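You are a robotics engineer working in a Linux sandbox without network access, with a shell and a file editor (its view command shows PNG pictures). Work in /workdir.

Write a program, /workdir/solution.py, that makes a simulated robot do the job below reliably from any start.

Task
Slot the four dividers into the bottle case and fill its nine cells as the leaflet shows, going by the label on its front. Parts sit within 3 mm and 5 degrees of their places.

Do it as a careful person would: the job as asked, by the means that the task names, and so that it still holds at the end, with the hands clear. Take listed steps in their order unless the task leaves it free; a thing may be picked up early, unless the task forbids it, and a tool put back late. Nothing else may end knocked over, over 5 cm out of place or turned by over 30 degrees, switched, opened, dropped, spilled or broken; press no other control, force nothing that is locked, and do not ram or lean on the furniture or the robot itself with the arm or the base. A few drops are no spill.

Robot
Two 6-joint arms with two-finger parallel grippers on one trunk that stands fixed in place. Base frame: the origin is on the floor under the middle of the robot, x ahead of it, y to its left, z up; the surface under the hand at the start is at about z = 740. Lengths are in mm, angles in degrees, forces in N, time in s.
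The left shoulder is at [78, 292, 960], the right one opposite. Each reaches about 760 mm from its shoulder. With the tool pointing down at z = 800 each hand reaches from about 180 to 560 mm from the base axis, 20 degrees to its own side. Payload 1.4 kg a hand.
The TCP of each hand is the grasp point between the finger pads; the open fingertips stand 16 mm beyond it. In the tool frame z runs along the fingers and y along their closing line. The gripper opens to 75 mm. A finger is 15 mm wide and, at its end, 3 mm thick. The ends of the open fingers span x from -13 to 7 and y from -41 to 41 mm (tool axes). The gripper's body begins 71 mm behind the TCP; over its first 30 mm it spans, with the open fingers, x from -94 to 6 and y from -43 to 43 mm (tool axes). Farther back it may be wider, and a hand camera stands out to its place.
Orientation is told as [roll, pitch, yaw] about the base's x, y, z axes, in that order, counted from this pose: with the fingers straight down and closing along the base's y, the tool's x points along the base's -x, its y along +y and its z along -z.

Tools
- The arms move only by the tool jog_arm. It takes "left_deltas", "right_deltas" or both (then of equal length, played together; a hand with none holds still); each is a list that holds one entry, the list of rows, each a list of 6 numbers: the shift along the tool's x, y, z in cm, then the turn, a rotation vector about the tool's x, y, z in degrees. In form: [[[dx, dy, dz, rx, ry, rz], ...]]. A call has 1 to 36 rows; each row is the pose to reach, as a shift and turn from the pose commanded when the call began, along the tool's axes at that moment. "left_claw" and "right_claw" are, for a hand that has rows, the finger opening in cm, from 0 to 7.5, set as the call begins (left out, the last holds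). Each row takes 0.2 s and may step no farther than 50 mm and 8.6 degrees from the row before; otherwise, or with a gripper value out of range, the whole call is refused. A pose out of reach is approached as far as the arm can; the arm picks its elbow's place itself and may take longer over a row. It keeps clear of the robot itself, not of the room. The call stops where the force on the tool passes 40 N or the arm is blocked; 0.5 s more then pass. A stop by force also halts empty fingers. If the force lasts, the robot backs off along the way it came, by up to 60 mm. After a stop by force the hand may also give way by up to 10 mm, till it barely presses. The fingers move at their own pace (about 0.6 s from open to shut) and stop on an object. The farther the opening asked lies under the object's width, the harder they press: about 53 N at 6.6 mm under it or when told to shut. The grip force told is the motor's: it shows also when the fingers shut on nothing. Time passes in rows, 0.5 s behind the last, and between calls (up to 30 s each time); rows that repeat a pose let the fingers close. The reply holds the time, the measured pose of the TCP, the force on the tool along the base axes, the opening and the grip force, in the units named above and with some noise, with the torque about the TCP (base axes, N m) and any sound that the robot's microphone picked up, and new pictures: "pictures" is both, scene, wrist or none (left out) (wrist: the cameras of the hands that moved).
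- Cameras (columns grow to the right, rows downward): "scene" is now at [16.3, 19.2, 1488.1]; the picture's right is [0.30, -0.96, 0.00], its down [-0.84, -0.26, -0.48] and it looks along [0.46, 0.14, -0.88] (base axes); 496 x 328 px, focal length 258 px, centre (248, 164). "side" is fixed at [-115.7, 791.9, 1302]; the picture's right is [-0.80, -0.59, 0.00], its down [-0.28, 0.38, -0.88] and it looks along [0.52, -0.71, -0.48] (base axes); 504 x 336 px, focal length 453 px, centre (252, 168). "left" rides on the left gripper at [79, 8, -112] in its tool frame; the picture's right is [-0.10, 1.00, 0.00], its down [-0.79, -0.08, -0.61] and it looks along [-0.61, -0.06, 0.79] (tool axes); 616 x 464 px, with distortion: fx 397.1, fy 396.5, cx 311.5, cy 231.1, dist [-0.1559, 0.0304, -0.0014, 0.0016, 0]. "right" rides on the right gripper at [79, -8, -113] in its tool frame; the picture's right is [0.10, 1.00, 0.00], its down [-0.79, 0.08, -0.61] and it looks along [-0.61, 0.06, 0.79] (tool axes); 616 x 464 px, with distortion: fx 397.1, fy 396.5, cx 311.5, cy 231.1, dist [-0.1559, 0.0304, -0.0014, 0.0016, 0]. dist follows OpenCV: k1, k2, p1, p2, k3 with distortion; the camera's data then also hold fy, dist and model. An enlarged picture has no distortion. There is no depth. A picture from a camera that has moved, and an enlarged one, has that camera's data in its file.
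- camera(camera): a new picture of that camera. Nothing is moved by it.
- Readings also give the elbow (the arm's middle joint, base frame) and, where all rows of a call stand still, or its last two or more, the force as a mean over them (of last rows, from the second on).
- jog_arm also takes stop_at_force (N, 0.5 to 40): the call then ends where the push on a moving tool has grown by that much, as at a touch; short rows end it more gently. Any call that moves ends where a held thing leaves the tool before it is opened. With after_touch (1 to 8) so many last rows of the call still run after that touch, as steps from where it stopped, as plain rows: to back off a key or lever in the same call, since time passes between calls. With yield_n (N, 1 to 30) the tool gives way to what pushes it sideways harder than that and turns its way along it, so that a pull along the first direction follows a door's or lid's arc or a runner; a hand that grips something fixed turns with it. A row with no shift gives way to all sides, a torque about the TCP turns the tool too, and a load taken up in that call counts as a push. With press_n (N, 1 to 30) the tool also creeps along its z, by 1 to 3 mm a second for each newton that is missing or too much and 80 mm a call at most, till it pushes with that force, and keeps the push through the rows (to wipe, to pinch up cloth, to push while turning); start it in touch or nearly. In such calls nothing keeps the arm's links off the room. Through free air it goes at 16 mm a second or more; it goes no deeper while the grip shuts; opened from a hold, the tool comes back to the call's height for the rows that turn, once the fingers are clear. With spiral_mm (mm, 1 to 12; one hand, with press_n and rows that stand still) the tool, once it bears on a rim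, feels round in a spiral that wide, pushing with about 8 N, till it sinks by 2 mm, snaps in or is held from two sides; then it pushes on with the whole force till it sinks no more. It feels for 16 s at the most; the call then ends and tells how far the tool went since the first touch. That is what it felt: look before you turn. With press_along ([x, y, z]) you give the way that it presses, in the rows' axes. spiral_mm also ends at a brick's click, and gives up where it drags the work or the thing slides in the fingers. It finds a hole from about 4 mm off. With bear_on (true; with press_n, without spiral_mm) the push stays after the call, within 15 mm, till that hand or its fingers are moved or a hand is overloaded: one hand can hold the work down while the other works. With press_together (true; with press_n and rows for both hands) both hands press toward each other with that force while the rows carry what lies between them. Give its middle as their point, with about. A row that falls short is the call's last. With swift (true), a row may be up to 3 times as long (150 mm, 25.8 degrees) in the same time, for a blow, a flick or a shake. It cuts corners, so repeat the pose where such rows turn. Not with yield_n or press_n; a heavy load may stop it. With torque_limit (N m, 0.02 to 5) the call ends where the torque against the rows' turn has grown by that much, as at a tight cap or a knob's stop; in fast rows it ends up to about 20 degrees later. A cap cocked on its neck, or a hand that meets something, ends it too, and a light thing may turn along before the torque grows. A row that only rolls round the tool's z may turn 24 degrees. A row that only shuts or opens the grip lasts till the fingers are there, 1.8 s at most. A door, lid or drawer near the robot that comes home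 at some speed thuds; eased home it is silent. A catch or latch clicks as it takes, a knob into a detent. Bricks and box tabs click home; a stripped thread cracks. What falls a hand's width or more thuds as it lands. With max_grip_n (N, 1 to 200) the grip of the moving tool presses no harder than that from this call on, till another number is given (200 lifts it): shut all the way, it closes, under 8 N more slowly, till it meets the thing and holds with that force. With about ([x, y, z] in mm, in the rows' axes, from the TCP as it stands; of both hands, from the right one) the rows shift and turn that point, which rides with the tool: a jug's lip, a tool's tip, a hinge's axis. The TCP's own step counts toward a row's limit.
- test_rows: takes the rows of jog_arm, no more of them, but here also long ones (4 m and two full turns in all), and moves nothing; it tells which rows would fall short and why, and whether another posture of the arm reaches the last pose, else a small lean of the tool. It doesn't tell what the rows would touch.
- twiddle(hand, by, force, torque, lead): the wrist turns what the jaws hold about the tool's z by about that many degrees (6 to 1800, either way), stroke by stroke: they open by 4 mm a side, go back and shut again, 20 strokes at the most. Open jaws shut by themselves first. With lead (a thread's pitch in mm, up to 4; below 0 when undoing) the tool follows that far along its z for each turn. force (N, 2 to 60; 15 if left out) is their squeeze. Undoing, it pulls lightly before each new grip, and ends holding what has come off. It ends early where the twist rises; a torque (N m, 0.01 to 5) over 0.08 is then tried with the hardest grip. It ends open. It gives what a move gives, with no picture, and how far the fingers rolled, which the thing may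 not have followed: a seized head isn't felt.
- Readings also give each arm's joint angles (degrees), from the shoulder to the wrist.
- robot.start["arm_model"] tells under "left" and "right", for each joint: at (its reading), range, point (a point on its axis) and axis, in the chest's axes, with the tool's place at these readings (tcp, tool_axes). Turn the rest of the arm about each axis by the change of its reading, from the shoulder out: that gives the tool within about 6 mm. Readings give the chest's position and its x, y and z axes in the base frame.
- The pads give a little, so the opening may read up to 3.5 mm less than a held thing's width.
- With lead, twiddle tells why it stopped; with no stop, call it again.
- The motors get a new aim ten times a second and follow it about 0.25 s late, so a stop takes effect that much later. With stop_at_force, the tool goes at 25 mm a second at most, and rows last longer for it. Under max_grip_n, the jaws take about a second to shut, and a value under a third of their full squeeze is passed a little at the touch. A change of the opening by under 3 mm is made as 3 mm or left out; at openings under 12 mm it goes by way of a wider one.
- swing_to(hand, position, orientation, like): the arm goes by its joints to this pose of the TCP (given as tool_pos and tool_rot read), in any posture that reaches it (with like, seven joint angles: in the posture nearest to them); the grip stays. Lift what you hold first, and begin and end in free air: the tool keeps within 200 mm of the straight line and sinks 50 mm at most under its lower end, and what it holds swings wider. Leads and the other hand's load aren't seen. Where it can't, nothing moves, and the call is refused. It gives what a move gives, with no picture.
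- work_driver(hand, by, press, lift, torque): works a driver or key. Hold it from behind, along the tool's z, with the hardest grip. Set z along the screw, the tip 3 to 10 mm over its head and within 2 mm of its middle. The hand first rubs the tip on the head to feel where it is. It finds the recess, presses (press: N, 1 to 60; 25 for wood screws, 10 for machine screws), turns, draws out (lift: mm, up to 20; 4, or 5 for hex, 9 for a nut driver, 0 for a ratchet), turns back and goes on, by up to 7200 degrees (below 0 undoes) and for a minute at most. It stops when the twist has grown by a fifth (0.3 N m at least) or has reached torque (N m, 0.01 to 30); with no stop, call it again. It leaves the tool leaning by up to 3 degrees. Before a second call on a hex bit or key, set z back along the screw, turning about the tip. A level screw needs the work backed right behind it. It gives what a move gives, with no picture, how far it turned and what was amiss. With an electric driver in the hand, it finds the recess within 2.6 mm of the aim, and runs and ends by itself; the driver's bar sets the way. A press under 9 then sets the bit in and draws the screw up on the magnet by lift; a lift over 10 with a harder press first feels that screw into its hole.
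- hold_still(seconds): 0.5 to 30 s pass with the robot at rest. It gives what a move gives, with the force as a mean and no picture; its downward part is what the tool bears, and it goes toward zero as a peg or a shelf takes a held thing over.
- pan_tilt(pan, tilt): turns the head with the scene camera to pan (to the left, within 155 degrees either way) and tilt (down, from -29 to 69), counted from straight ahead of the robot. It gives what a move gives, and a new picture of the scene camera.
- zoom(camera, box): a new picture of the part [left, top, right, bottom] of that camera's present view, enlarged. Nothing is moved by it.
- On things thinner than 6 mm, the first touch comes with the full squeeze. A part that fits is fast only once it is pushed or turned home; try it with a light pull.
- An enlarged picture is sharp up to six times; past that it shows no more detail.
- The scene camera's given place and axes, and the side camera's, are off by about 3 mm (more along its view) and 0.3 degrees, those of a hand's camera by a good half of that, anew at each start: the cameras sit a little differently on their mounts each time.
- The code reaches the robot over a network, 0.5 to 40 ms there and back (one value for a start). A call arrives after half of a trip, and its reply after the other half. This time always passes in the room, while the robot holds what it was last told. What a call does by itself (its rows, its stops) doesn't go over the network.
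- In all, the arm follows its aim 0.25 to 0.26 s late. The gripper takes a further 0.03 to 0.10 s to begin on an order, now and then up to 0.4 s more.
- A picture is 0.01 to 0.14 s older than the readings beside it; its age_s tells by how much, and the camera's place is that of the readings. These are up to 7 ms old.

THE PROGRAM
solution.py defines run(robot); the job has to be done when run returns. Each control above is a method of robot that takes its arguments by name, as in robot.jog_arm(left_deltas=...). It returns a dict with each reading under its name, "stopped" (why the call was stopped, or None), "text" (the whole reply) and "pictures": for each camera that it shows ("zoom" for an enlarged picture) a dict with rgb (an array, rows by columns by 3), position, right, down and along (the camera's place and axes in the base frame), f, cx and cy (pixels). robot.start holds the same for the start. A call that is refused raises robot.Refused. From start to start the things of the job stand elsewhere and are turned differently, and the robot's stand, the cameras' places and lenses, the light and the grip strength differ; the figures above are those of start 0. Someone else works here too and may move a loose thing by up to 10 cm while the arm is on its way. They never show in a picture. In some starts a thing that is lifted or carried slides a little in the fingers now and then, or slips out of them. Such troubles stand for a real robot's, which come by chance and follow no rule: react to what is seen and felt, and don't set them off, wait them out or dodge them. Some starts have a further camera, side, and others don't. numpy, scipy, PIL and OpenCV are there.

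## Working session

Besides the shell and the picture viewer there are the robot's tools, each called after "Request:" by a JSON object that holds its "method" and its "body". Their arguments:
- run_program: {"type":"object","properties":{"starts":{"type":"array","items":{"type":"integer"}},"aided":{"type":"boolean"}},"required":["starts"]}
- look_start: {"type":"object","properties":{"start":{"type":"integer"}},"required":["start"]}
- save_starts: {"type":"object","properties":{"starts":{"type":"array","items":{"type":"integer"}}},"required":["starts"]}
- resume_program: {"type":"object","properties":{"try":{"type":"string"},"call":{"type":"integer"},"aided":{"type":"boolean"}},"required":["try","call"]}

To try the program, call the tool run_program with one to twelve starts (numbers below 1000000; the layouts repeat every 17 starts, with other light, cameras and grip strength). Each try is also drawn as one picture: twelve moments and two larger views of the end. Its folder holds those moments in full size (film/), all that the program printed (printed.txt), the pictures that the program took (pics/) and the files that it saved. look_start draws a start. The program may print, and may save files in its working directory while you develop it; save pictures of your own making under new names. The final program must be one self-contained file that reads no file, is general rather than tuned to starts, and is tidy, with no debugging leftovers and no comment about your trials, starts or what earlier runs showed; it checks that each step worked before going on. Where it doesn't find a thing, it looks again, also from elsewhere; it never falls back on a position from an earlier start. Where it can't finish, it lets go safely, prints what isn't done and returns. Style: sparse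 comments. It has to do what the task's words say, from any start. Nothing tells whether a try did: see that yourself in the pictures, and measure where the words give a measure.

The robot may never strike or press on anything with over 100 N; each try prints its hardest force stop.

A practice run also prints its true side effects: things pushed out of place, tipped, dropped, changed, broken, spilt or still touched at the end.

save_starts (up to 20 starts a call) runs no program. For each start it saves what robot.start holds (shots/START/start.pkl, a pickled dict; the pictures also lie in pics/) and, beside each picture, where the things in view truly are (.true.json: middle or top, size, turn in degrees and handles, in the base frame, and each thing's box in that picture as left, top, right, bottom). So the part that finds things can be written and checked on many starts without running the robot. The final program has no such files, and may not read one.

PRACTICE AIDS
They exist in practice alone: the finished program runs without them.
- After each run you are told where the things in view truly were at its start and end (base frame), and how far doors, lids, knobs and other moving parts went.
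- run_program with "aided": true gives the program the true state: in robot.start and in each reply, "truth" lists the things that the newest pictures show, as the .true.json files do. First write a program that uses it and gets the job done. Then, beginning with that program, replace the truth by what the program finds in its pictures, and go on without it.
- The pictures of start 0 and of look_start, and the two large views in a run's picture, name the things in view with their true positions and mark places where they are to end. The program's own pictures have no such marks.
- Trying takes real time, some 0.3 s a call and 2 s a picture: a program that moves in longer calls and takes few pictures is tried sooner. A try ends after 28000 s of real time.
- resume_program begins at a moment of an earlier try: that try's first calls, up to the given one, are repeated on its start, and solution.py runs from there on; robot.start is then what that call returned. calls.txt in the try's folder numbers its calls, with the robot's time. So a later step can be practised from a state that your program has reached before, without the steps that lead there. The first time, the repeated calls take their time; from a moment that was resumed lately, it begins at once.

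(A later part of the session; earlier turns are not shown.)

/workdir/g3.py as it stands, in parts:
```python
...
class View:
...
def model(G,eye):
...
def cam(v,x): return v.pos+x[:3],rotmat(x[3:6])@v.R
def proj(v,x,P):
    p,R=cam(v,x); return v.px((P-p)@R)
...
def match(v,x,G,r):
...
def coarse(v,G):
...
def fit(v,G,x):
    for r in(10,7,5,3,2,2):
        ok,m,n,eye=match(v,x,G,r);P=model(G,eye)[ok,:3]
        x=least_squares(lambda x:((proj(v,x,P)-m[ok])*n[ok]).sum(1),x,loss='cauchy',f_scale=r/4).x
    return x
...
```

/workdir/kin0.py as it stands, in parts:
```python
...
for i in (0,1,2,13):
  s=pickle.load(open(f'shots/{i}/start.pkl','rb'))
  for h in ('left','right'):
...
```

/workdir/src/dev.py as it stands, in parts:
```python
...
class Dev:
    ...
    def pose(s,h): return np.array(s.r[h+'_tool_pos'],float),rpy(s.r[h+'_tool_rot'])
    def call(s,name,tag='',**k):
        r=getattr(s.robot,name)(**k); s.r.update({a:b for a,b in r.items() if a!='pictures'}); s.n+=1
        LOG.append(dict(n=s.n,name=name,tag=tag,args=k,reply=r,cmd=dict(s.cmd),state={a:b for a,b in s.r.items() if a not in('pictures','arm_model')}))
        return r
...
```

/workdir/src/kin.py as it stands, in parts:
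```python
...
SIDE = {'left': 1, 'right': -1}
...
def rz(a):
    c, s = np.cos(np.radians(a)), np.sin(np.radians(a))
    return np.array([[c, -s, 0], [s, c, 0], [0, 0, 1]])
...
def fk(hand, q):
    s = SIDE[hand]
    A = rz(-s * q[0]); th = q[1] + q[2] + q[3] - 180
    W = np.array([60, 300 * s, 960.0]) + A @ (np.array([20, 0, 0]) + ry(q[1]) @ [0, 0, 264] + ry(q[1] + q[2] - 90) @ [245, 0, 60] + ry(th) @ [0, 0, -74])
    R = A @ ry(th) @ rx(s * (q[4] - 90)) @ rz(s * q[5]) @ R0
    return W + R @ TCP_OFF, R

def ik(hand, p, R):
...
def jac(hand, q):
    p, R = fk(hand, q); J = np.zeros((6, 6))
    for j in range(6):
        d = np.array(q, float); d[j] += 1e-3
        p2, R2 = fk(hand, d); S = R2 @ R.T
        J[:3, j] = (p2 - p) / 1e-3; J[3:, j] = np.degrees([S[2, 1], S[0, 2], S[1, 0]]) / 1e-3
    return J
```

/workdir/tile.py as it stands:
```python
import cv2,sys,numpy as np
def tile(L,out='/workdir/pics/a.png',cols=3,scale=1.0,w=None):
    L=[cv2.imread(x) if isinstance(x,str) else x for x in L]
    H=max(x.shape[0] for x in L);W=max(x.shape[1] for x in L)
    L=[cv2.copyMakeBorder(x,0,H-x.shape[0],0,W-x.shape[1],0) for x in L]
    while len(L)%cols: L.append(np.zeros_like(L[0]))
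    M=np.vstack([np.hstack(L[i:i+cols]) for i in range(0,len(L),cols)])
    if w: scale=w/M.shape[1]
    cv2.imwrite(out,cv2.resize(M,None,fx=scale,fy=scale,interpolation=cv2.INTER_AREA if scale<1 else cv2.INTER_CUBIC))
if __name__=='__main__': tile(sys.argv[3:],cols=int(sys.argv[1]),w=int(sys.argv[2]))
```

Request:
{"method": "run_program", "body": {"starts": [12], "aided": true}}

```text
start 12: the program ran to its end; ended at 282 s after 127 calls; force stops 0; side effects: none; picture: runs/005_start12/film.png
truly, at the start (base frame, mm): bottle case middle [476.0, 96.0, 783.0], turned 173.0 degrees; divider middle [421.0, 306.0, 785.0], turned -92.0 degrees; divider middle [471.0, 305.0, 785.0], turned -92.0 degrees; divider middle [521.0, 303.0, 785.0], turned -92.0 degrees; divider middle [571.0, 301.0, 785.0], turned -92.0 degrees; body wash bottle middle [306.0, -37.0, 808.0], turned -172.0 degrees; shampoo bottle middle [274.0, -195.0, 808.0], turned -40.0 degrees; hand lotion bottle middle [287.0, -292.0, 808.0], turned -172.0 degrees; shampoo bottle middle [441.0, -88.0, 808.0], turned -85.0 degrees; hand lotion bottle middle [375.0, -162.0, 808.0], turned -74.0 degrees; body wash bottle middle [392.0, -235.0, 808.0], turned 154.0 degrees; hand lotion bottle middle [548.0, -80.0, 808.0], turned -58.0 degrees; body wash bottle middle [481.0, -181.0, 808.0], turned -18.0 degrees; shampoo bottle middle [527.0, -294.0, 808.0], turned 134.0 degrees; divider holder middle [496.0, 304.0, 754.0], turned -92.0 degrees
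truly, at the end (base frame, mm): bottle case middle [425.0, 117.0, 783.0], turned -149.0 degrees; divider middle [421.0, 306.0, 785.0], turned -92.0 degrees; divider middle [471.0, 305.0, 785.0], turned -92.0 degrees; divider middle [521.0, 303.0, 785.0], turned -92.0 degrees; divider middle [571.0, 301.0, 785.0], turned -92.0 degrees; body wash bottle middle [306.0, -37.0, 808.0], turned -172.0 degrees; shampoo bottle middle [274.0, -195.0, 808.0], turned -40.0 degrees; hand lotion bottle middle [287.0, -292.0, 808.0], turned -172.0 degrees; shampoo bottle middle [441.0, -88.0, 808.0], turned -85.0 degrees; hand lotion bottle middle [375.0, -162.0, 808.0], turned -74.0 degrees; body wash bottle middle [392.0, -235.0, 808.0], turned 154.0 degrees; hand lotion bottle middle [548.0, -80.0, 808.0], turned -58.0 degrees; body wash bottle middle [481.0, -181.0, 808.0], turned -18.0 degrees; shampoo bottle middle [527.0, -294.0, 808.0], turned 134.0 degrees; divider holder middle [496.0, 304.0, 754.0], turned -92.0 degrees; leaflet middle [772.0, 55.0, 873.0], turned -79.0 degrees
0.78 -1.05 -1.6 ] 
107 small left d [ 0.34  0.   -0.22 -0.36  0.49 -0.62] res [-0.08 -0.01 -0.05 -0.19 -0.29  0.  ] [ 0.83 -0.59  0.18] 
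108 small left d [-0.5   0.27 -0.23  0.53  0.6   1.09] res [ 0.06  0.24  0.23 -0.04  0.04 -0.29] [-0.72 -0.01 -2.58] 
109 small left d [ 0.04 -0.67  0.06 -0.08 -0.51  0.19] res [ 0.09  0.29 -0.54 -0.05  0.18  0.08] [ 2.44 -0.89  0.94] 
110  left d [15.15  5.76 -7.71  4.4  10.7  80.09] res [ 0.06  0.01  0.47  0.02 -0.03 -0.53] [-1.91  1.12 -2.04] 
111 view left d [15.09  5.74 -8.18  4.39 10.74 80.63] res [-0.06  0.27 -0.2   0.42 -0.34 -0.42] [-1.37  0.62 -1.31] 
112 view left d [-36.84  -8.21   6.16   2.51 -47.92 -21.18] res [ 0.04  0.07  0.12  0.58  0.89 -0.06] [-1.96  2.16 -2.73] 
113 view left d [ 29.55   5.35 -15.71   5.2   32.53  27.79] res [ 0.17 -0.42  1.07 -0.29 -0.25 -0.08] [-3.46  0.3  -2.08] 
114 view left d [-21.48   4.96   0.87  -3.88 -23.74 -10.8 ] res [ 0.02 -0.05  1.94 -0.83  0.83  0.05] [-2.49  2.97 -9.9 ] 
115 away left d [-2.52  2.55  0.56 -1.67 -3.33 -2.55] res [ 0.05  0.4   0.61 -0.52  0.64  0.18] [ 0.21  1.16 -6.73] 
116 back left d [ 2.45 -2.9  -3.11  3.02  1.86  2.32] res [ 0.16  0.35 -0.22  0.12 -0.28 -0.09] [-0.59 -1.83 -1.1 ] 
117 small left d [-0.62 -0.99 -0.31 -0.46  0.06  0.66] res [ 0.08  0.36 -0.39  0.   -0.06 -0.12] [ 0.91 -1.17 -0.64] 
118 small left d [ 0.78  0.44  0.47  0.3   0.25 -0.06] res [-0.17  0.1   0.79  0.42  0.01  0.19] [-3.03  2.52 -4.62] 
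119 small left d [-0.32 -0.14 -0.2  -0.37  0.02 -0.77] res [-0.1   0.28 -0.17 -0.25  0.02  0.16] [ 2.1   0.08 -1.1 ] 
120 view left d [ 9.91 -6.25  5.33  5.4  14.71  5.6 ] res [ 0.1  -0.15  0.77 -0.08 -0.35 -0.11] [-3.22 -0.16 -2.17] 
121 view left d [ 12.36 -19.75  36.5  -32.78  15.13  -0.23] res [-0.07 -0.21  0.14  0.8  -0.31 -0.03] [-3.22  2.29 -0.48] 
122  left t=264.6 cmd [485.26 171.43 930.  ] err [ 0.64 -0.93  4.6 ] [-0.53 -1.45  1.96] F [-9.0, 2.6, -2.5] w 50.0 
123  left t=270.3 cmd [485.26 171.43 800.  ] err [ 3.54 -1.93 12.3 ] [ 0.04 -1.21  0.47] F [-0.8, -0.3, 3.0] w 50.0 
124  left t=274.0 cmd [485.26 171.43 800.  ] err [ 3.84 -4.23  9.7 ] [-0.71 -1.22  0.19] F [0.5, -0.2, 3.0] w 9.2 
125  left t=279.1 cmd [375.26 171.43 800.  ] err [ 19.34 -12.13   5.4 ] [-3.27 -3.22 -1.18] F [5.5, -1.5, 1.7] w 9.2 
126  left t=280.7 cmd [375.26 171.43 800.  ] err [ 6.54 -4.03  0.9 ] [-1.39 -0.79 -0.38] F [2.9, -0.7, -0.4] w 30.3 
127  left t=282.2 cmd [375.26 171.43 920.  ] err [ 0.34  1.17 -9.9 ] [-0.25  1.26 -0.23] F [1.1, 0.1, -2.8] w 30.3
```

```bash
cd /workdir; cat runs/005*/printed.txt | grep left | sed 's/  */ /g' | head -32
```

```text
1 left d [-72.78 -5.28 5.33 0.28 0.62 -32.28] res [ 0.3 -0.36 0.35 0.96 0.77 0.3 ] [-4.5 -3.4 1. ] 
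63 view left d [ 57.21 -2.02 9.28 -29.07 -9.01 -58.51] res [ 0.04 -1.79 0.23 0.12 0.21 0.04] [-1.7 0.75 8.99] 
64 left d [ 0.48 12.98 -13.07 6.57 -6.22 80.43] res [ 0.06 0.45 -0.14 0.38 0.17 -0.24] [-0.86 0.44 -2.33] 
65 view left d [ 0.41 12.54 -12.92 6.19 -6.39 80.67] res [ 0.02 0.21 -0.12 0.36 0.36 -0.26] [-0.75 0.95 -1.8 ] 
66 view left d [ 13.9 3.75 -12.91 19.49 18.51 -59.31] res [ 0.15 0.02 -0.03 -2.97 0.15 0.46] [10.85 -6.64 -1.81] 
67 view left d [12.89 -6.44 2.22 -3.3 9.39 53. ] res [-0.01 0.21 0.25 -0.35 -0.29 -0.56] [-0.27 -0.8 -2.46] 
68 away left d [ 2.51 -2.71 2.25 -2.15 2.79 3.06] res [ 0.05 0.03 0.17 -0.14 -0.26 -0.03] [-0.77 -0.82 -0.9 ] 
69 back left d [-2.55 2.47 -2.67 2.64 -2.24 -2.47] res [ 0.02 0.1 0.35 -0.13 0.22 0.12] [-0.07 0.7 -2.46] 
70 small left d [ 0.15 -0.03 -1.28 -0.42 0.22 -0.24] res [ 0.23 0.11 -0.08 -0.21 -0.06 -0.06] [-0.41 -2.17 -0.16] 
71 small left d [ 0.02 -0.06 0.77 0.51 -0.58 -0.1 ] res [-0.12 0.1 0.53 -0.04 0.01 -0.26] [-0.72 1.87 -3.38] 
72 small left d [-0.29 -0.42 -0.25 0.26 0.38 0.74] res [-0. 0. 0.05 0.15 -0.08 -0.21] [-0.88 0.46 -0.4 ] 
73 view left d [-15.97 -13.59 25.44 -18.06 -14.97 -2.15] res [ 0.14 -0.08 0.17 0.28 0.68 0.08] [-1.17 1.56 -1.44] 
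74 view left d [ -7.67 31.25 -37.91 23.07 -8.55 -3.12] res [-0.04 0.24 0.49 -4.33 0.54 -0.03] [14.99 -2.83 -4.74] 
75 view left d [ 13.52 -5.99 3.94 5.93 27.35 -71.63] res [-0.08 0.36 0.25 -3.69 -0.22 0.29] [12.26 -7.6 -6.09] 
76 view left d [ -5.86 -13.99 22.78 -14.09 -17.18 -30.59] res [ 0.09 -0.04 0.39 -0.3 0.45 0.48] [-0.38 0.58 -1.45] 
77 away left d [-2.59 -2.46 2.11 -2.2 -2.95 -2.98] res [ 0.08 0.2 0.09 -0.12 0.18 -0.03] [ 0.08 0.05 -1.62] 
78 back left d [ 2.42 2.3 -2.59 2.62 2.32 2.53] res [-0.01 0.43 -0.03 0.11 -0.35 -0.25] [-0.68 -0.52 -2.35] 
79 small left d [ 0.5 0.37 -0.05 -1.05 0.88 0.17] res [ 0.01 0.38 0.07 -0.37 -0.08 0.17] [ 0.79 -0.86 -2.65] 
80 small left d [-0.21 -0.82 -0.41 1.2 -0.21 -0.14] res [-0.16 0.12 -0.28 0.23 0.09 -0.04] [0.81 1.08 0.52] 
81 small left d [-0.14 -0.48 0.95 -0.26 -0.5 0.22] res [ 0.01 0.27 -0.15 0.06 0.2 -0.17] [ 0.63 0.44 -0.97] 
82 view left d [ -8.62 -8.81 15.27 -19.59 2.4 -51.49] res [ 0.1 0.16 -0.15 0.24 0.02 0.32] [-0.64 -0.55 -0.56] 
83 view left d [24.23 -9.92 1.76 12.3 7.65 76.98] res [ 0.05 -0.04 0.4 0.12 -0.24 -0.49] [-2.16 1.1 -1.74] 
84 view left d [-49.04 0.81 6.84 -8.99 -30.69 -90.74] res [-0.05 0.92 0.17 0.07 0.56 0.4 ] [-1.91 1.63 -6.62] 
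85 view left d [ 11.97 23.3 -37.43 29.88 4.63 25.17] res [-0.03 -0.17 0.77 -0.52 -0.16 -0.34] [-0.7 -0.09 -2.21] 
86 away left d [ 2.53 2.67 -3.27 3.02 2.66 2.84] res [ 0.19 0.15 0.13 -2.01 0.12 -0.1 ] [ 7.82 -1.68 -2.75] 
87 back left d [-2.69 -2.65 2.37 -0.49 -2.62 -2.4 ] res [ 0.11 -0.13 0.36 -0.42 0.6 0.38] [ 0.1 0.91 -1.01] 
88 small left d [ 0.86 -0.76 0.11 -0.46 -0.52 -0.67] res [-0.02 0.31 0.36 -0.23 0.31 0.03] [-0.38 1.06 -3.54] 
89 small left d [-0.97 0.82 -1.33 1.24 -0. 0.64] res [-0.03 0.05 0.31 0.01 0.21 -0.26] [-1.05 0.99 -1.63] 
90 small left d [ 0.06 -0.22 0.01 -0.29 -0.35 -0.36] res [ 0.04 0.41 -0.81 -0.19 0.22 0.08] [4. 0.13 0.47] 
91 view left d [ 26.68 -41.79 44.78 -20.72 35.08 51.64] res [ 0.14 -0.63 0.34 -0. -0.35 -0.22] [-1.95 -0.49 0.58] 
92 view left d [-13.41 40.02 -35.73 7.52 -29.46 22.46] res [ 0.12 0.08 0.39 0.2 0.5 -0.24] [-2.37 1.48 -2.54] 
93 view left d [ 7.33 -36.15 38.47 -19.7 16.3 -17.22] res [-0.1 -0.4 0.04 0.35 -0.33 0.11] [-1.7 0.14 1.24] 
```

```bash
cd /workdir
cat > g4.py <<'E'
from g3 import *
import g3
# unbiased edge localisation on plain colours
def match2(v,x,G,r):
    ok,m,n,eye=match(v,x,G,r)
    s=np.arange(-3,3.01,.25);t=n[:,::-1]*[1,-1];f=0;rgb=v.rgb.astype(np.float32)
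    for o in(-1.5,0,1.5):
        X=(m[:,None]+s[None,:,None]*n[:,None]+o*t[:,None]).astype(np.float32)
        f=f+cv2.remap(rgb,X[...,0],X[...,1],cv2.INTER_LINEAR,borderMode=cv2.BORDER_REPLICATE)
    d=f[:,18]-f[:,6];d/=np.linalg.norm(d,axis=1)[:,None]+1e-6
    y=(f*d[:,None]).sum(2);g=np.maximum(y[:,4:]-y[:,:-4],0)[:,3:-3];ss=s[2:-2][3:-3]
    w=np.maximum(g-.5*g.max(1)[:,None],0)+1e-9
    return ok,m+n*((w*ss).sum(1)/w.sum(1))[:,None],n,eye
if __name__=='__main__':
    L=pickle.load(open('runs/005_start12/log.pkl','rb'));V=[];X=[];E=[]
    Rc=rz(173);pc=np.array([476,96,740.]);G=dict(W=79.5,H=85.7,Wi=71.3,Wo=76.5,Hl=82,P=23.8,g=1.8,F=4)
    for e in L[:121]:
        for p in e['reply'].get('pictures',{}).values():
            v=View(p);v.pos=Rc.T@(v.pos-pc);v.R=Rc.T@v.R;V.append(v);X.append(fit(v,G,coarse(v,G)));E.append(e)
    free=['H','Wi','Wo','Hl','P','g','F']
    for it in range(4):
        M=[match2(v,x,G,2) for v,x in zip(V,X)]
        A=0;b=0;X2=[];rs=[]
        for v,x,m in zip(V,X,M):
            def res(z):
                g=dict(G);g.update(zip(free,z[6:]));return ((proj(v,z[:6],model(g,m[3])[m[0],:3])-m[1][m[0]])*m[2][m[0]]).sum(1)
            P=model(G,m[3])[m[0],:3]
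            x=least_squares(lambda x:((proj(v,x,P)-m[1][m[0]])*m[2][m[0]]).sum(1),x,loss='cauchy',f_scale=.4).x;X2.append(x)
            z=np.r_[x,[G[k] for k in free]];r=res(z);J=np.array([(res(z+1e-3*e)-r)/1e-3 for e in np.eye(len(z))]).T;w=1/(1+(r/.4)**2)
            H=J.T@(J*w[:,None]);g=J.T@(w*r);K=H[6:,:6]@np.linalg.inv(H[:6,:6]);A=A+H[6:,6:]-K@H[:6,6:];b=b+g[6:]-K@g[:6];rs.append((np.median(abs(r)),m[0].sum(),H[:6,:6]))
        X=X2
        for k,d in zip(free,np.linalg.solve(A,-b)):G[k]+=d
        print({k:round(float(a),2) for k,a in G.items()},np.median([r[0] for r in rs]))
    out=[]
    for v,x,e,r in zip(V,X,E,rs):
        p,R=cam(v,x);out.append(dict(n=e['n'],h=e['h'],q=e['q'],q0=e['q0'],tag=e['tag'],p=Rc@p+pc,R=Rc@R,p0=Rc@v.pos+pc,Rr=Rc@v.R,med=r[0],cnt=r[1],H=r[2],Rc=Rc))
    pickle.dump(out,open('cal12.pkl','wb'))
E
time python3 g4.py; python3 - <<'E'
import pickle,numpy as np
np.set_printoptions(precision=2,suppress=True,linewidth=200)
L=pickle.load(open('/workdir/runs/005_start12/log.pkl','rb'))
for e in L:
    if 'q' in e and abs(e['q']-e['qd']).max()>1.3: print(e['n'],e['h'],e['qd'],e['q']-e['qd'],e['reply']['text'].split('\n')[-5:][0][:80], [l for l in e['reply']['text'].split('\n') if ':' not in l or len(l)>90])
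E
```

```text
{'W': 79.5, 'H': 85.88, 'Wi': 70.91, 'Wo': 76.11, 'Hl': 82.04, 'P': 24.05, 'g': 2.05, 'F': 4.12} 0.19919365470434483
{'W': 79.5, 'H': 85.98, 'Wi': 70.8, 'Wo': 76.0, 'Hl': 82.02, 'P': 24.09, 'g': 2.1, 'F': 4.1} 0.13648022449671826
{'W': 79.5, 'H': 86.01, 'Wi': 70.77, 'Wo': 75.96, 'Hl': 82.01, 'P': 24.09, 'g': 2.11, 'F': 4.08} 0.12409333076880394
{'W': 79.5, 'H': 86.02, 'Wi': 70.76, 'Wo': 75.95, 'Hl': 82.01, 'P': 24.09, 'g': 2.11, 'F': 4.07} 0.11664978790838847
63 left [ 12.75   2.64 106.55  49.65  81.74 -62.87] [ 0.04 -1.79  0.23  0.12  0.21  0.04] right_elbow: [91.0, -329.9, 1222.9] []
66 left [27.66 30.77 67.62 82.76 88.37 38.47] [ 0.15  0.02 -0.03 -2.97  0.15  0.46] right_elbow: [91.0, -329.9, 1222.9] []
74 left [17.22 41.74 57.59 81.88 75.18 86.72] [-0.04  0.24  0.49 -4.33  0.54 -0.03] right_elbow: [91.0, -329.9, 1222.9] []
75 left [ 30.7   35.99  62.02  83.49 103.07  15.06] [-0.08  0.36  0.25 -3.69 -0.22  0.29] right_elbow: [89.8, -329.9, 1222.9] []
86 left [  5.86  31.54  69.49  82.17  72.54 -52.62] [ 0.19  0.15  0.13 -2.01  0.12 -0.1 ] right_elbow: [89.8, -329.9, 1222.9] []
94 left [  6.99  32.77  63.46  82.7   77.85 -32.49] [ 0.03  0.22  0.08 -3.33  0.55  0.48] right_elbow: [90.0, -329.1, 1223.1] []
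95 left [  4.49  35.27  60.96  85.2   75.35 -34.99] [ 0.11 -0.03  0.25 -5.99  0.37  0.08] right_elbow: [90.0, -329.1, 1223.1] []
96 left [  6.99  32.77  63.46  82.7   77.85 -32.49] [-0.01  0.1   0.24 -2.95 -0.13 -0.15] right_elbow: [90.0, -329.1, 1223.1] []
97 left [  7.37  32.16  63.98  81.85  77.72 -31.86] [-0.02 -0.09  0.64 -1.78  0.21  0.07] right_elbow: [90.0, -329.1, 1223.1] []
98 left [  6.74  32.88  63.45  82.2   77.78 -32.  ] [-0.04  0.08  0.29 -2.57  0.02 -0.31] right_elbow: [90.0, -329.1, 1223.1] []
99 left [  6.76  32.61  63.22  82.72  77.74 -32.72] [ 0.07 -0.15 -0.04 -2.69  0.13 -0.09] right_elbow: [90.0, -329.1, 1223.1] []
114 left [19.73 32.88 65.01 75.23 71.18 86.53] [ 0.02 -0.05  1.94 -0.83  0.83  0.05] right_elbow: [89.2, -329.0, 1223.0] []
real	0m35.657s
user	0m35.435s
sys	0m0.324s
```

```bash
cd /workdir; cat > g5.py <<'E'
import sys; sys.path.insert(0,'src')
from kin import *
import pickle
from scipy.spatial.transform import Rotation as Rot
np.set_printoptions(precision=2,suppress=True,linewidth=200)
def rotvec(R): return np.degrees(Rot.from_matrix(R).as_rotvec())
print(set(str(pickle.load(open(f'shots/{i}/start.pkl','rb'))['arm_model'][h]['range']) for i in range(17) for h in SIDE))
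L=pickle.load(open('runs/005_start12/log.pkl','rb'))
for n in (66,74,95): print(L[n-1]['reply']['text'].replace('\n',' | ')[:330], L[n-1]['qc'])
C=pickle.load(open('cal12.pkl','rb'))
for c in C:
    h=c['h'];p,R=fk(h,c['q']);M=c['R']@c['Rr'].T;pt=c['p']+M@(p-c['p0']);qt=ik(h,pt,M@R)[0]
    if c['n']<32 or c['n']>95:print(c['n'],h[0],c['tag'][0],c['q'].round(0),'dq',qt-c['q'],'tcp',(pt-p).round(1),c['cnt'],round(c['med'],2))
E
python3 g5.py | sed 's/  */ /g'
```

```text
{'[[-148.0, 173.0], [-88.0, 118.0], [0.0, 0.0], [2.0, 175.0], [-88.0, 88.0], [2.0, 178.0], [-118.0, 118.0]]'}
time_s: 157.4 | left_tool_pos: [381.0, 94.6, 969.9] | left_tool_rot: [-2.3, -0.5, 11.1] | left_wrist_force: [-8.7, 5.4, -5.0] | left_torque: [-0.25, -0.32, 0.06] | left_gripper_width: 40.0 | left_grasp_force: 0.0 | left_joint angles: [27.8, 30.9, 0.0, 67.4, 79.9, 88.5, 38.9] | left_elbow: [198.0, 226.9, 1185.8] | right_tool_pos: [28.06 32.17 66.77 83.51 88.87 37.92]
time_s: 169.5 | left_tool_pos: [470.1, 85.7, 948.3] | left_tool_rot: [-3.3, 14.1, 68.8] | left_wrist_force: [-11.2, 1.6, -4.2] | left_torque: [-0.08, -0.51, 0.07] | left_gripper_width: 40.0 | left_grasp_force: 0.0 | left_joint angles: [17.2, 41.9, 0.0, 58.2, 77.5, 75.8, 86.7] | left_elbow: [247.9, 242.1, 1156.1] | right_tool_pos [16.82 43.14 56.74 82.63 74.68 86.17]
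time_s: 210.6 | left_tool_pos: [462.2, 251.0, 964.3] | left_tool_rot: [-9.3, -11.7, -39.1] | left_wrist_force: [-11.6, -0.5, -5.4] | left_torque: [0.04, -0.71, 0.09] | left_gripper_width: 40.0 | left_grasp_force: 0.0 | left_joint angles: [4.6, 35.3, 0.0, 61.1, 79.3, 75.7, -34.9] | left_elbow: [232.1, 286.1, 1175.0] | right_tool_ [ 4.09 36.67 60.11 85.95 74.85 -35.54]
2 r v [ 18. 28. 78. 69. 65. -73.] dq [ 0.09 -1.29 1.6 -1.14 0.94 0.18] tcp [-1.2 -2.6 1.1] 262 0.17
4 r v [ 37. 32. 80. 51. 74. 104.] dq [ 0.4 -0.61 0.73 -0.32 1.82 -0.02] tcp [-0.4 -2. -1.4] 325 0.13
6 r v [ 47. 43. 47. 82. 93. -46.] dq [ 0.45 0.15 -0.38 -0. 1.13 0.34] tcp [0.5 1.3 1.3] 306 0.11
7 r v [ 58. 13. 98. 49. 102. 30.] dq [ 0.96 0.11 -0. 0.1 1.9 0.43] tcp [-1. 0.4 -0.3] 247 0.12
9 r b [ 58. 13. 98. 48. 102. 31.] dq [ 1.23 -0.06 0.1 -0.01 1.98 0.5 ] tcp [-2.3 1.3 0.4] 246 0.13
13 r v [ 46. -1. 119. 30. 100. 7.] dq [ 1.23 -0.65 0.51 0.04 1.98 0.28] tcp [-3.1 -0.3 1.4] 243 0.15
14 r v [ 44. 32. 65. 75. 96. -34.] dq [ 0.97 -0.22 0.22 -0.38 1.43 0.46] tcp [-1.5 3. 1.5] 273 0.09
15 r v [ 40. 31. 66. 70. 97. -18.] dq [ 0.86 -0.19 0.2 -0.11 1.24 -0.03] tcp [-1.7 2.1 1.2] 254 0.12
16 r v [ 56. 23. 86. 56. 101. 45.] dq [ 0.81 0.22 -0.12 0.17 1.82 0.26] tcp [-0.5 0.2 -0.8] 202 0.15
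18 r b [ 56. 23. 86. 56. 102. 45.] dq [ 1.1 -0.01 0.04 0.04 1.99 0.58] tcp [-1.9 1.3 0. ] 206 0.15
22 r v [ 65. 39. 60. 83. 115. 59.] dq [ 0.75 1.1 -1.47 0.84 1.45 0.85] tcp [-0.1 3.2 -0.5] 239 0.17
23 r v [50. 21. 83. 57. 99. -7.] dq [ 0.99 0.02 0.01 -0.02 1.65 0.34] tcp [-1.7 1.8 0.7] 262 0.09
24 r v [ 60. 29. 69. 69. 107. 43.] dq [ 0.73 0.27 -0.33 0.2 1.64 0.26] tcp [-0.2 1. 0.2] 264 0.15
25 r v [ 49. 10. 104. 41. 95. 35.] dq [ 1.18 -0.33 0.39 0.11 2.18 0.34] tcp [-2.6 -0.5 -0.4] 239 0.15
27 r b [ 49. 11. 105. 40. 94. 34.] dq [ 0.81 -0.43 0.4 -0.15 1.91 0.19] tcp [-0.7 -0.8 0.4] 235 0.13
31 r v [ 32. 18. 91. 49. 86. -15.] dq [ 0.71 -0.84 0.83 -0.57 1.53 0.1 ] tcp [-1.4 -0.2 1.8] 256 0.12
96 l b [ 7. 33. 64. 80. 78. -33.] dq [ 0.17 7.85 -11.52 10.5 2.03 -1.5 ] tcp [-1.1 5.9 -1.9] 287 0.08
100 l v [ 9. -20. 132. 42. 75. -11.] dq [-0.03 6.46 -2.87 3.83 2.36 -2.02] tcp [ -2.6 8.9 -14.6] 216 0.12
101 l v [40. 32. 70. 81. 99. 13.] dq [-1.58 6.21 -8.61 9.25 2.61 -3.26] tcp [ 7.7 19.1 3.5] 280 0.13
102 l v [ 43. 17. 93. 57. 101. 95.] dq [-1.66 5.99 -6.14 7.72 2.11 -3.55] tcp [ 5.7 19. -15.4] 253 0.08
104 l v [ 18. 20. 89. 62. 88. -69.] dq [-0.46 6.83 -8.76 9.36 2.11 -2.4 ] tcp [ 2.5 9.5 -3.4] 281 0.11
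106 l b [ 18. 19. 89. 62. 88. -69.] dq [-0.82 6.87 -8.27 9.03 1.85 -2.7 ] tcp [ 2.3 11.4 -6.1] 281 0.12
111 l v [ 48. 31. 72. 71. 110. 91.] dq [-1.73 6.23 -8.01 8.78 2.47 -3.65] tcp [ 8.4 20.9 -8.4] 279 0.09
112 l v [11. 23. 79. 74. 63. 70.] dq [ 1.06 7.19 -9.68 9.48 2.91 -0.76] tcp [ 1.3 -0.4 -7.9] 293 0.08
113 l v [41. 28. 64. 79. 95. 97.] dq [-1.22 7.37 -9.94 10.17 2.43 -3.04] tcp [ 4.8 17.1 -11.5] 261 0.07
114 l v [20. 33. 67. 74. 72. 87.] dq [ 0.34 8.58 -13.3 12.34 2.84 -1.61] tcp [-0. 5.1 -8.3] 255 0.12
116 l b [20. 33. 65. 75. 71. 86.] dq [ 0.03 8.78 -13. 11.83 2.61 -1.78] tcp [ 1.5 6.4 -11.5] 258 0.12
120 l v [30. 27. 71. 80. 86. 92.] dq [-0.52 7.61 -9.99 9.85 2.66 -2.23] tcp [ 2.5 11.4 -8.9] 292 0.1
121 l v [ 42. 7. 108. 48. 100. 92.] dq [-1.88 5.85 -5.06 6.94 1.84 -3.64] tcp [ 4.9 19. -16.5] 269 0.08
```

```bash
cd /workdir; cat > g6.py <<'E'
import sys; sys.path.insert(0,'src')
from kin import *
import pickle
from scipy.spatial.transform import Rotation as Rot
from scipy.optimize import least_squares
np.set_printoptions(precision=2,suppress=True,linewidth=200)
def rotmat(v): return Rot.from_rotvec(np.radians(v)).as_matrix()
def rotvec(R): return np.degrees(Rot.from_matrix(R).as_rotvec())
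def grav(h,q):
    # unit-ish gravity moments about each joint
    s=SIDE[h];a2=np.radians(q[1]);a3=np.radians(q[1]+q[2]-13.76)
    J=jac(h,q);p,R=fk(h,q);c=R@[-35,0,-95]
    hand=np.radians(1)**-1*(J[2]+np.cross(np.radians(J[3:].T),c)[:,2])*-1/1000   # m
    t=hand*1.0; t[1]+=.264*np.sin(a2)*2.0+.252*np.sin(a3)*1.0; t[2]+=.252*np.sin(a3)*1.0
    return t
C=pickle.load(open(sys.argv[1],'rb'))
terms={'off':6,'cam':6,'world':3,'sag':6,'lash':6,'gain':6,'tcp':6,'base':6}
def pred(c,P):
    h=c['h'];q=c['q'];p,R=fk(h,q);cp=R.T@(c['p0']-p);cR=R.T@c['Rr']
    qt=q+P['off']+P['sag']*c['g']+P['lash']*np.sign(q-c['q0'])+P['gain']*(q-[20,20,85,60,90,0])/57
    p,R=fk(h,qt)
    p=p+R@P['tcp'][:3];R=R@rotmat(P['tcp'][3:])
    b=np.array([60,300*SIDE[h],920]);B=rotmat(P['base'][3:]);p=b+B@(p-b)+P['base'][:3];R=B@R
    p,R=p+R@(cp+P['cam'][:3]),R@rotmat(P['cam'][3:])@cR
    W=rz(P['world'][2]);o=np.array([476,96,740]);return o+W@(p-o)+[*P['world'][:2],0],W@R
for h in SIDE:
  D=[c for c in C if c['h']==h and c['med']<.25]
  for c in D:c['g']=grav(h,c['q'])
  for use in (['off'],['off','cam'],['off','cam','sag'],['off','cam','sag','lash'],['off','cam','sag','gain'],['off','cam','sag','base'],['off','cam','sag','lash','gain','base']):
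    use=use+['world']
    def unpack(x):
        P={k:np.zeros(n) for k,n in terms.items()};i=0
        for k in use:P[k]=x[i:i+terms[k]];i+=terms[k]
        return P
    def err(x):
        P=unpack(x);o=[]
        for c in D:
            p,R=pred(c,P);o.append(np.r_[c['Rc'].T@(p-c['p']),c['Rc'].T@rotvec(R@c['R'].T)])
        return np.array(o)
    Ws=[np.linalg.cholesky(np.linalg.inv(np.linalg.inv(c['H'])*1+np.diag([.2]*3+[.04]*3)**2)).T for c in D]
    def res(x):
        P=unpack(x);return np.r_[np.concatenate([w@e for w,e in zip(Ws,err(x))]),x/20,P['world']/[.3,.3,.3]]
    s=least_squares(res,np.zeros(sum(terms[k] for k in use)),loss='soft_l1',max_nfev=12);e=err(s.x)
    print(h,use,'cost %.0f'%s.cost,'rms',e.std(0));print('    ',{k:v.round(2).tolist() for k,v in unpack(s.x).items() if k in use})
E
time python3 g6.py cal12.pkl
```

```text
left ['off', 'world'] cost 604 rms [1.37 2.58 1.94 0.31 0.37 0.16]
     {'off': [0.91, 0.26, 1.09, 6.02, 2.03, -1.23], 'world': [29.0, 0.11, 0.24]}
left ['off', 'cam', 'world'] cost 1179 rms [2.41 4.31 4.99 0.45 0.44 0.16]
     {'off': [-0.61, 4.41, -4.91, 8.63, 2.0, -0.17], 'cam': [-1.74, -0.18, -1.65, -0.13, 0.24, 0.41], 'world': [10.0, -4.2, -1.84]}
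left ['off', 'cam', 'sag', 'world'] cost 1083 rms [3.01 5.11 3.37 0.59 0.65 0.19]
     {'off': [-1.01, 4.67, -1.62, 5.14, 1.72, -0.7], 'cam': [-2.05, -0.44, 0.07, -0.78, -0.05, 1.41], 'world': [3.99, -1.64, -0.77], 'sag': [0.0, -2.66, -0.22, 0.36, -0.39, 0.01]}
left ['off', 'cam', 'sag', 'lash', 'world'] cost 1384 rms [3.2  4.   4.08 0.66 0.67 0.21]
     {'off': [-0.88, 2.47, -0.35, 3.64, 1.61, -0.78], 'cam': [-1.02, -0.34, -0.09, -0.7, -0.15, 1.38], 'world': [1.86, -0.68, -0.66], 'sag': [0.0, -0.83, 0.06, 0.19, -0.14, 0.0], 'lash': [-0.32, -0.44, -0.2, -0.2, 0.21, -0.24]}
left ['off', 'cam', 'sag', 'gain', 'world'] cost 672 rms [2.71 4.48 3.36 0.7  0.71 0.46]
     {'off': [-0.63, 3.71, -3.63, 6.68, 1.78, -0.01], 'cam': [-1.15, -0.7, -1.2, -0.92, 0.02, 1.38], 'world': [3.19, -1.24, -1.09], 'sag': [-0.0, 1.18, -1.69, 0.25, -0.09, -0.01], 'gain': [-1.59, -2.56, 1.4, 1.14, 1.34, -0.37]}
left ['off', 'cam', 'sag', 'base', 'world'] cost 852 rms [2.76 3.52 2.84 0.48 0.63 0.15]
     {'off': [-0.45, 5.85, -3.42, 8.4, 1.31, 0.2], 'cam': [-0.8, -0.49, 0.07, -0.32, 0.07, 0.79], 'world': [6.35, -2.6, -2.14], 'sag': [-0.0, -3.86, -1.06, 0.4, -0.77, 0.03], 'base': [6.91, -2.96, 2.7, 0.96, 0.88, 0.46]}
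left ['off', 'cam', 'sag', 'lash', 'gain', 'base', 'world'] cost 903 rms [2.6  3.21 2.85 0.47 0.6  0.33]
     {'off': [-0.33, 1.98, -1.74, 5.15, 1.57, -0.68], 'cam': [-0.38, -0.07, -0.62, -0.4, -0.28, 0.8], 'world': [1.87, -0.68, -1.05], 'sag': [0.0, -0.22, -0.77, 0.14, -0.12, -0.01], 'lash': [-0.13, 0.12, -0.06, -0.24, -0.04, -0.1], 'gain': [-1.24, -2.57, 0.44, 1.67, 1.84, -0.29], 'base': [2.06, -0.8, 1.22, 1.21, 0.71, 0.34]}
right ['off', 'world'] cost 336 rms [1.13 1.11 0.93 0.27 0.16 0.2 ]
     {'off': [0.25, -0.11, 0.16, -0.32, 1.21, -0.95], 'world': [-1.42, -0.38, -0.7]}
right ['off', 'cam', 'world'] cost 228 rms [0.94 0.83 1.01 0.14 0.12 0.2 ]
     {'off': [0.24, 0.28, 0.56, -0.79, 0.99, -2.0], 'cam': [0.93, 1.45, -4.36, 0.13, -0.41, 0.85], 'world': [-0.02, 0.02, -0.9]}
right ['off', 'cam', 'sag', 'world'] cost 221 rms [0.92 0.81 1.07 0.13 0.12 0.19]
     {'off': [0.23, 0.07, -1.5, -0.56, 0.98, -2.36], 'cam': [0.88, 2.07, -3.65, 0.13, -0.4, 1.18], 'world': [0.02, 0.06, -0.95], 'sag': [-0.0, 0.15, 3.76, -3.46, 4.33, 29.59]}
right ['off', 'cam', 'sag', 'lash', 'world'] cost 96 rms [0.63 0.55 0.94 0.1  0.09 0.12]
     {'off': [0.3, -0.12, 1.39, -0.68, 0.99, -2.52], 'cam': [0.77, 3.04, -2.3, 0.21, -0.39, 1.5], 'world': [-0.06, -0.01, -0.85], 'sag': [-0.0, 0.22, -1.69, 3.57, 3.2, 10.94], 'lash': [-0.17, -0.1, -0.04, -0.04, -0.08, -0.09]}
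right ['off', 'cam', 'sag', 'gain', 'world'] cost 209 rms [0.98 0.93 1.02 0.12 0.12 0.2 ]
     {'off': [0.47, -1.73, 1.69, -1.35, 0.99, -3.53], 'cam': [1.73, 4.93, -6.86, 0.14, -0.35, 2.43], 'world': [-0.03, 0.01, -0.86], 'sag': [0.0, 2.89, -2.03, 5.18, 14.55, 9.21], 'gain': [-0.55, -2.21, -0.14, 0.39, 0.63, -0.06]}
right ['off', 'cam', 'sag', 'base', 'world'] cost 168 rms [0.93 0.72 0.53 0.11 0.1  0.17]
     {'off': [-0.09, 0.2, -0.13, -0.14, 0.6, 2.32], 'cam': [-0.23, -6.31, -4.44, 0.01, -0.14, -2.76], 'world': [-0.0, 0.0, -0.01], 'sag': [0.0, 0.61, 1.08, 2.68, 14.6, 23.4], 'base': [-0.28, 5.2, -5.45, 0.34, -1.41, -0.11]}
right ['off', 'cam', 'sag', 'lash', 'gain', 'base', 'world'] cost 40 rms [0.41 0.44 0.29 0.07 0.06 0.08]
     {'off': [-0.03, -0.39, 0.91, -0.53, 0.67, -0.59], 'cam': [-0.02, -0.32, -1.82, 0.04, -0.27, 0.04], 'world': [-0.01, 0.01, -0.21], 'sag': [0.0, 1.15, -1.34, 5.47, 1.58, 1.59], 'lash': [-0.16, -0.08, -0.03, -0.05, -0.09, -0.1], 'gain': [0.08, -0.3, 0.32, 0.34, -0.17, 0.03], 'base': [-2.3, 1.58, -0.21, -0.17, -0.75, -0.03]}
real	0m17.377s
user	0m17.514s
sys	0m0.048s
```

```bash
cd /workdir; python3 - <<'E'
import pickle
L=pickle.load(open('/workdir/runs/005_start12/log.pkl','rb'))
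print(set((tuple(t['centre']),t['yaw']) for e in L[:121] for t in e['reply'].get('truth',[]) if t['name']=='bottle case'))
E
sed -i "s/loss='soft_l1',max_nfev=12/method='lm'/; s/for use in (.*/for use in [u.split() for u in sys.argv[2:]]:/" g6.py
time python3 g6.py cal12.pkl "off base" "off tcp" "off base lash" "off base lash cam" "off base lash cam sag" "off base lash cam sag gain"
```

```text
{((476.0, 96.0, 783.0), 173.0)}
left ['off', 'base', 'world'] cost 1748 rms [1.33 2.47 1.5  0.31 0.34 0.16]
     {'off': [0.15, 0.21, 0.9, 6.14, 1.52, -1.14], 'world': [0.01, -0.0, -0.02], 'base': [27.95, -0.16, -0.05, 0.85, -0.21, -0.54]}
left ['off', 'tcp', 'world'] cost 4473 rms [1.55 2.32 2.37 0.3  0.38 0.17]
     {'off': [-0.82, 1.42, -0.74, 6.52, 1.89, -0.91], 'world': [17.06, -8.61, -1.06], 'tcp': [0.77, 0.02, 1.41, -0.43, -0.15, 0.75]}
left ['off', 'base', 'lash', 'world'] cost 1295 rms [1.22 2.13 1.53 0.27 0.33 0.08]
     {'off': [0.35, 0.89, -0.22, 6.81, 1.54, -1.19], 'world': [0.01, 0.0, -0.02], 'lash': [-0.2, -0.14, -0.04, -0.12, -0.12, -0.14], 'base': [26.06, 0.32, -2.18, 0.75, -0.42, -0.33]}
left ['off', 'base', 'lash', 'cam', 'world'] cost 899 rms [0.69 0.57 1.36 0.13 0.27 0.08]
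     {'off': [0.12, 0.36, 0.09, 6.91, 1.65, -19.58], 'cam': [-0.39, -38.62, -0.72, -0.16, -0.39, -17.94], 'world': [0.01, -0.0, -0.02], 'lash': [-0.22, -0.14, -0.07, -0.13, -0.14, -0.14], 'base': [27.62, -4.21, -3.26, 0.67, 0.03, -0.13]}
left ['off', 'base', 'lash', 'cam', 'sag', 'world'] cost 832 rms [0.66 0.54 1.45 0.11 0.27 0.08]
     {'off': [0.2, 0.93, -4.54, 7.15, 1.65, -11.79], 'cam': [2.51, -21.85, 3.76, -0.12, -0.21, -10.17], 'world': [0.01, -0.0, -0.02], 'sag': [0.0, 0.53, 7.6, 4.59, 11.84, -3.92], 'lash': [-0.22, -0.13, -0.05, -0.08, -0.15, -0.14], 'base': [26.63, -3.59, 0.01, 0.34, -0.65, -0.07]}
left ['off', 'base', 'lash', 'cam', 'sag', 'gain', 'world'] cost 569 rms [0.85 0.53 0.86 0.12 0.22 0.07]
     {'off': [0.17, 17.09, -19.02, 9.44, 1.54, -13.09], 'cam': [1.93, -25.12, 5.31, -0.1, -0.57, -11.6], 'world': [0.01, -0.0, -0.02], 'sag': [0.0, -20.05, 32.18, -20.73, -25.87, 22.78], 'lash': [-0.22, -0.15, -0.06, -0.07, -0.13, -0.14], 'gain': [0.01, 15.09, 0.05, -1.06, -2.57, 0.01], 'base': [26.86, -2.12, -5.32, 0.54, -0.56, -0.21]}
right ['off', 'base', 'world'] cost 696 rms [0.92 0.81 0.57 0.21 0.16 0.17]
     {'off': [-0.09, 1.09, 0.91, -1.63, 0.66, -0.43], 'world': [-0.0, 0.0, -0.01], 'base': [-4.67, 0.53, 7.42, -0.15, -0.95, -0.07]}
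right ['off', 'tcp', 'world'] cost 509 rms [0.94 0.89 1.07 0.15 0.13 0.2 ]
     {'off': [0.23, 0.32, 0.5, -0.73, 0.94, -0.66], 'world': [-0.01, 0.09, -0.76], 'tcp': [0.06, -0.46, -4.86, 0.21, -0.45, -0.31]}
right ['off', 'base', 'lash', 'world'] cost 292 rms [0.43 0.59 0.57 0.2  0.11 0.08]
     {'off': [0.0, 1.48, 0.75, -1.62, 0.68, -0.36], 'world': [-0.0, -0.0, -0.01], 'lash': [-0.19, -0.05, -0.0, -0.04, -0.15, -0.06], 'base': [-4.57, -0.17, 7.67, 0.02, -1.11, -0.06]}
right ['off', 'base', 'lash', 'cam', 'world'] cost 66 rms [0.43 0.46 0.31 0.08 0.07 0.08]
     {'off': [-0.08, 0.42, 0.35, -0.69, 0.68, -2.07], 'cam': [0.29, 2.99, -3.29, 0.06, -0.33, 1.54], 'world': [-0.0, 0.0, -0.01], 'lash': [-0.16, -0.07, -0.03, -0.05, -0.09, -0.09], 'base': [-3.85, 2.77, 0.38, -0.4, -0.49, -0.14]}
right ['off', 'base', 'lash', 'cam', 'sag', 'world'] cost 58 rms [0.44 0.44 0.28 0.06 0.06 0.08]
     {'off': [-0.12, 0.24, 0.64, -0.61, 0.68, -1.15], 'cam': [0.26, 0.99, -2.32, 0.05, -0.27, 0.61], 'world': [-0.0, 0.0, -0.01], 'sag': [0.0, 0.29, -0.6, 3.79, 4.51, 12.6], 'lash': [-0.16, -0.07, -0.02, -0.05, -0.09, -0.08], 'base': [-3.42, 3.29, -0.2, -0.19, -0.71, -0.11]}
right ['off', 'base', 'lash', 'cam', 'sag', 'gain', 'world'] cost 46 rms [0.36 0.4  0.23 0.06 0.05 0.07]
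     {'off': [-0.14, -0.91, 3.05, -1.28, 0.69, 0.5], 'cam': [-0.2, -2.78, -0.55, 0.05, -0.23, -1.09], 'world': [-0.0, 0.0, -0.01], 'sag': [0.0, 2.16, -4.78, 15.69, 7.98, 29.82], 'lash': [-0.17, -0.08, -0.03, -0.06, -0.09, -0.11], 'gain': [0.15, -0.88, 0.59, 1.1, 0.12, 0.08], 'base': [-4.46, 2.86, 2.87, 0.0, -0.87, -0.17]}
real	0m21.326s
user	0m21.457s
sys	0m0.040s
```

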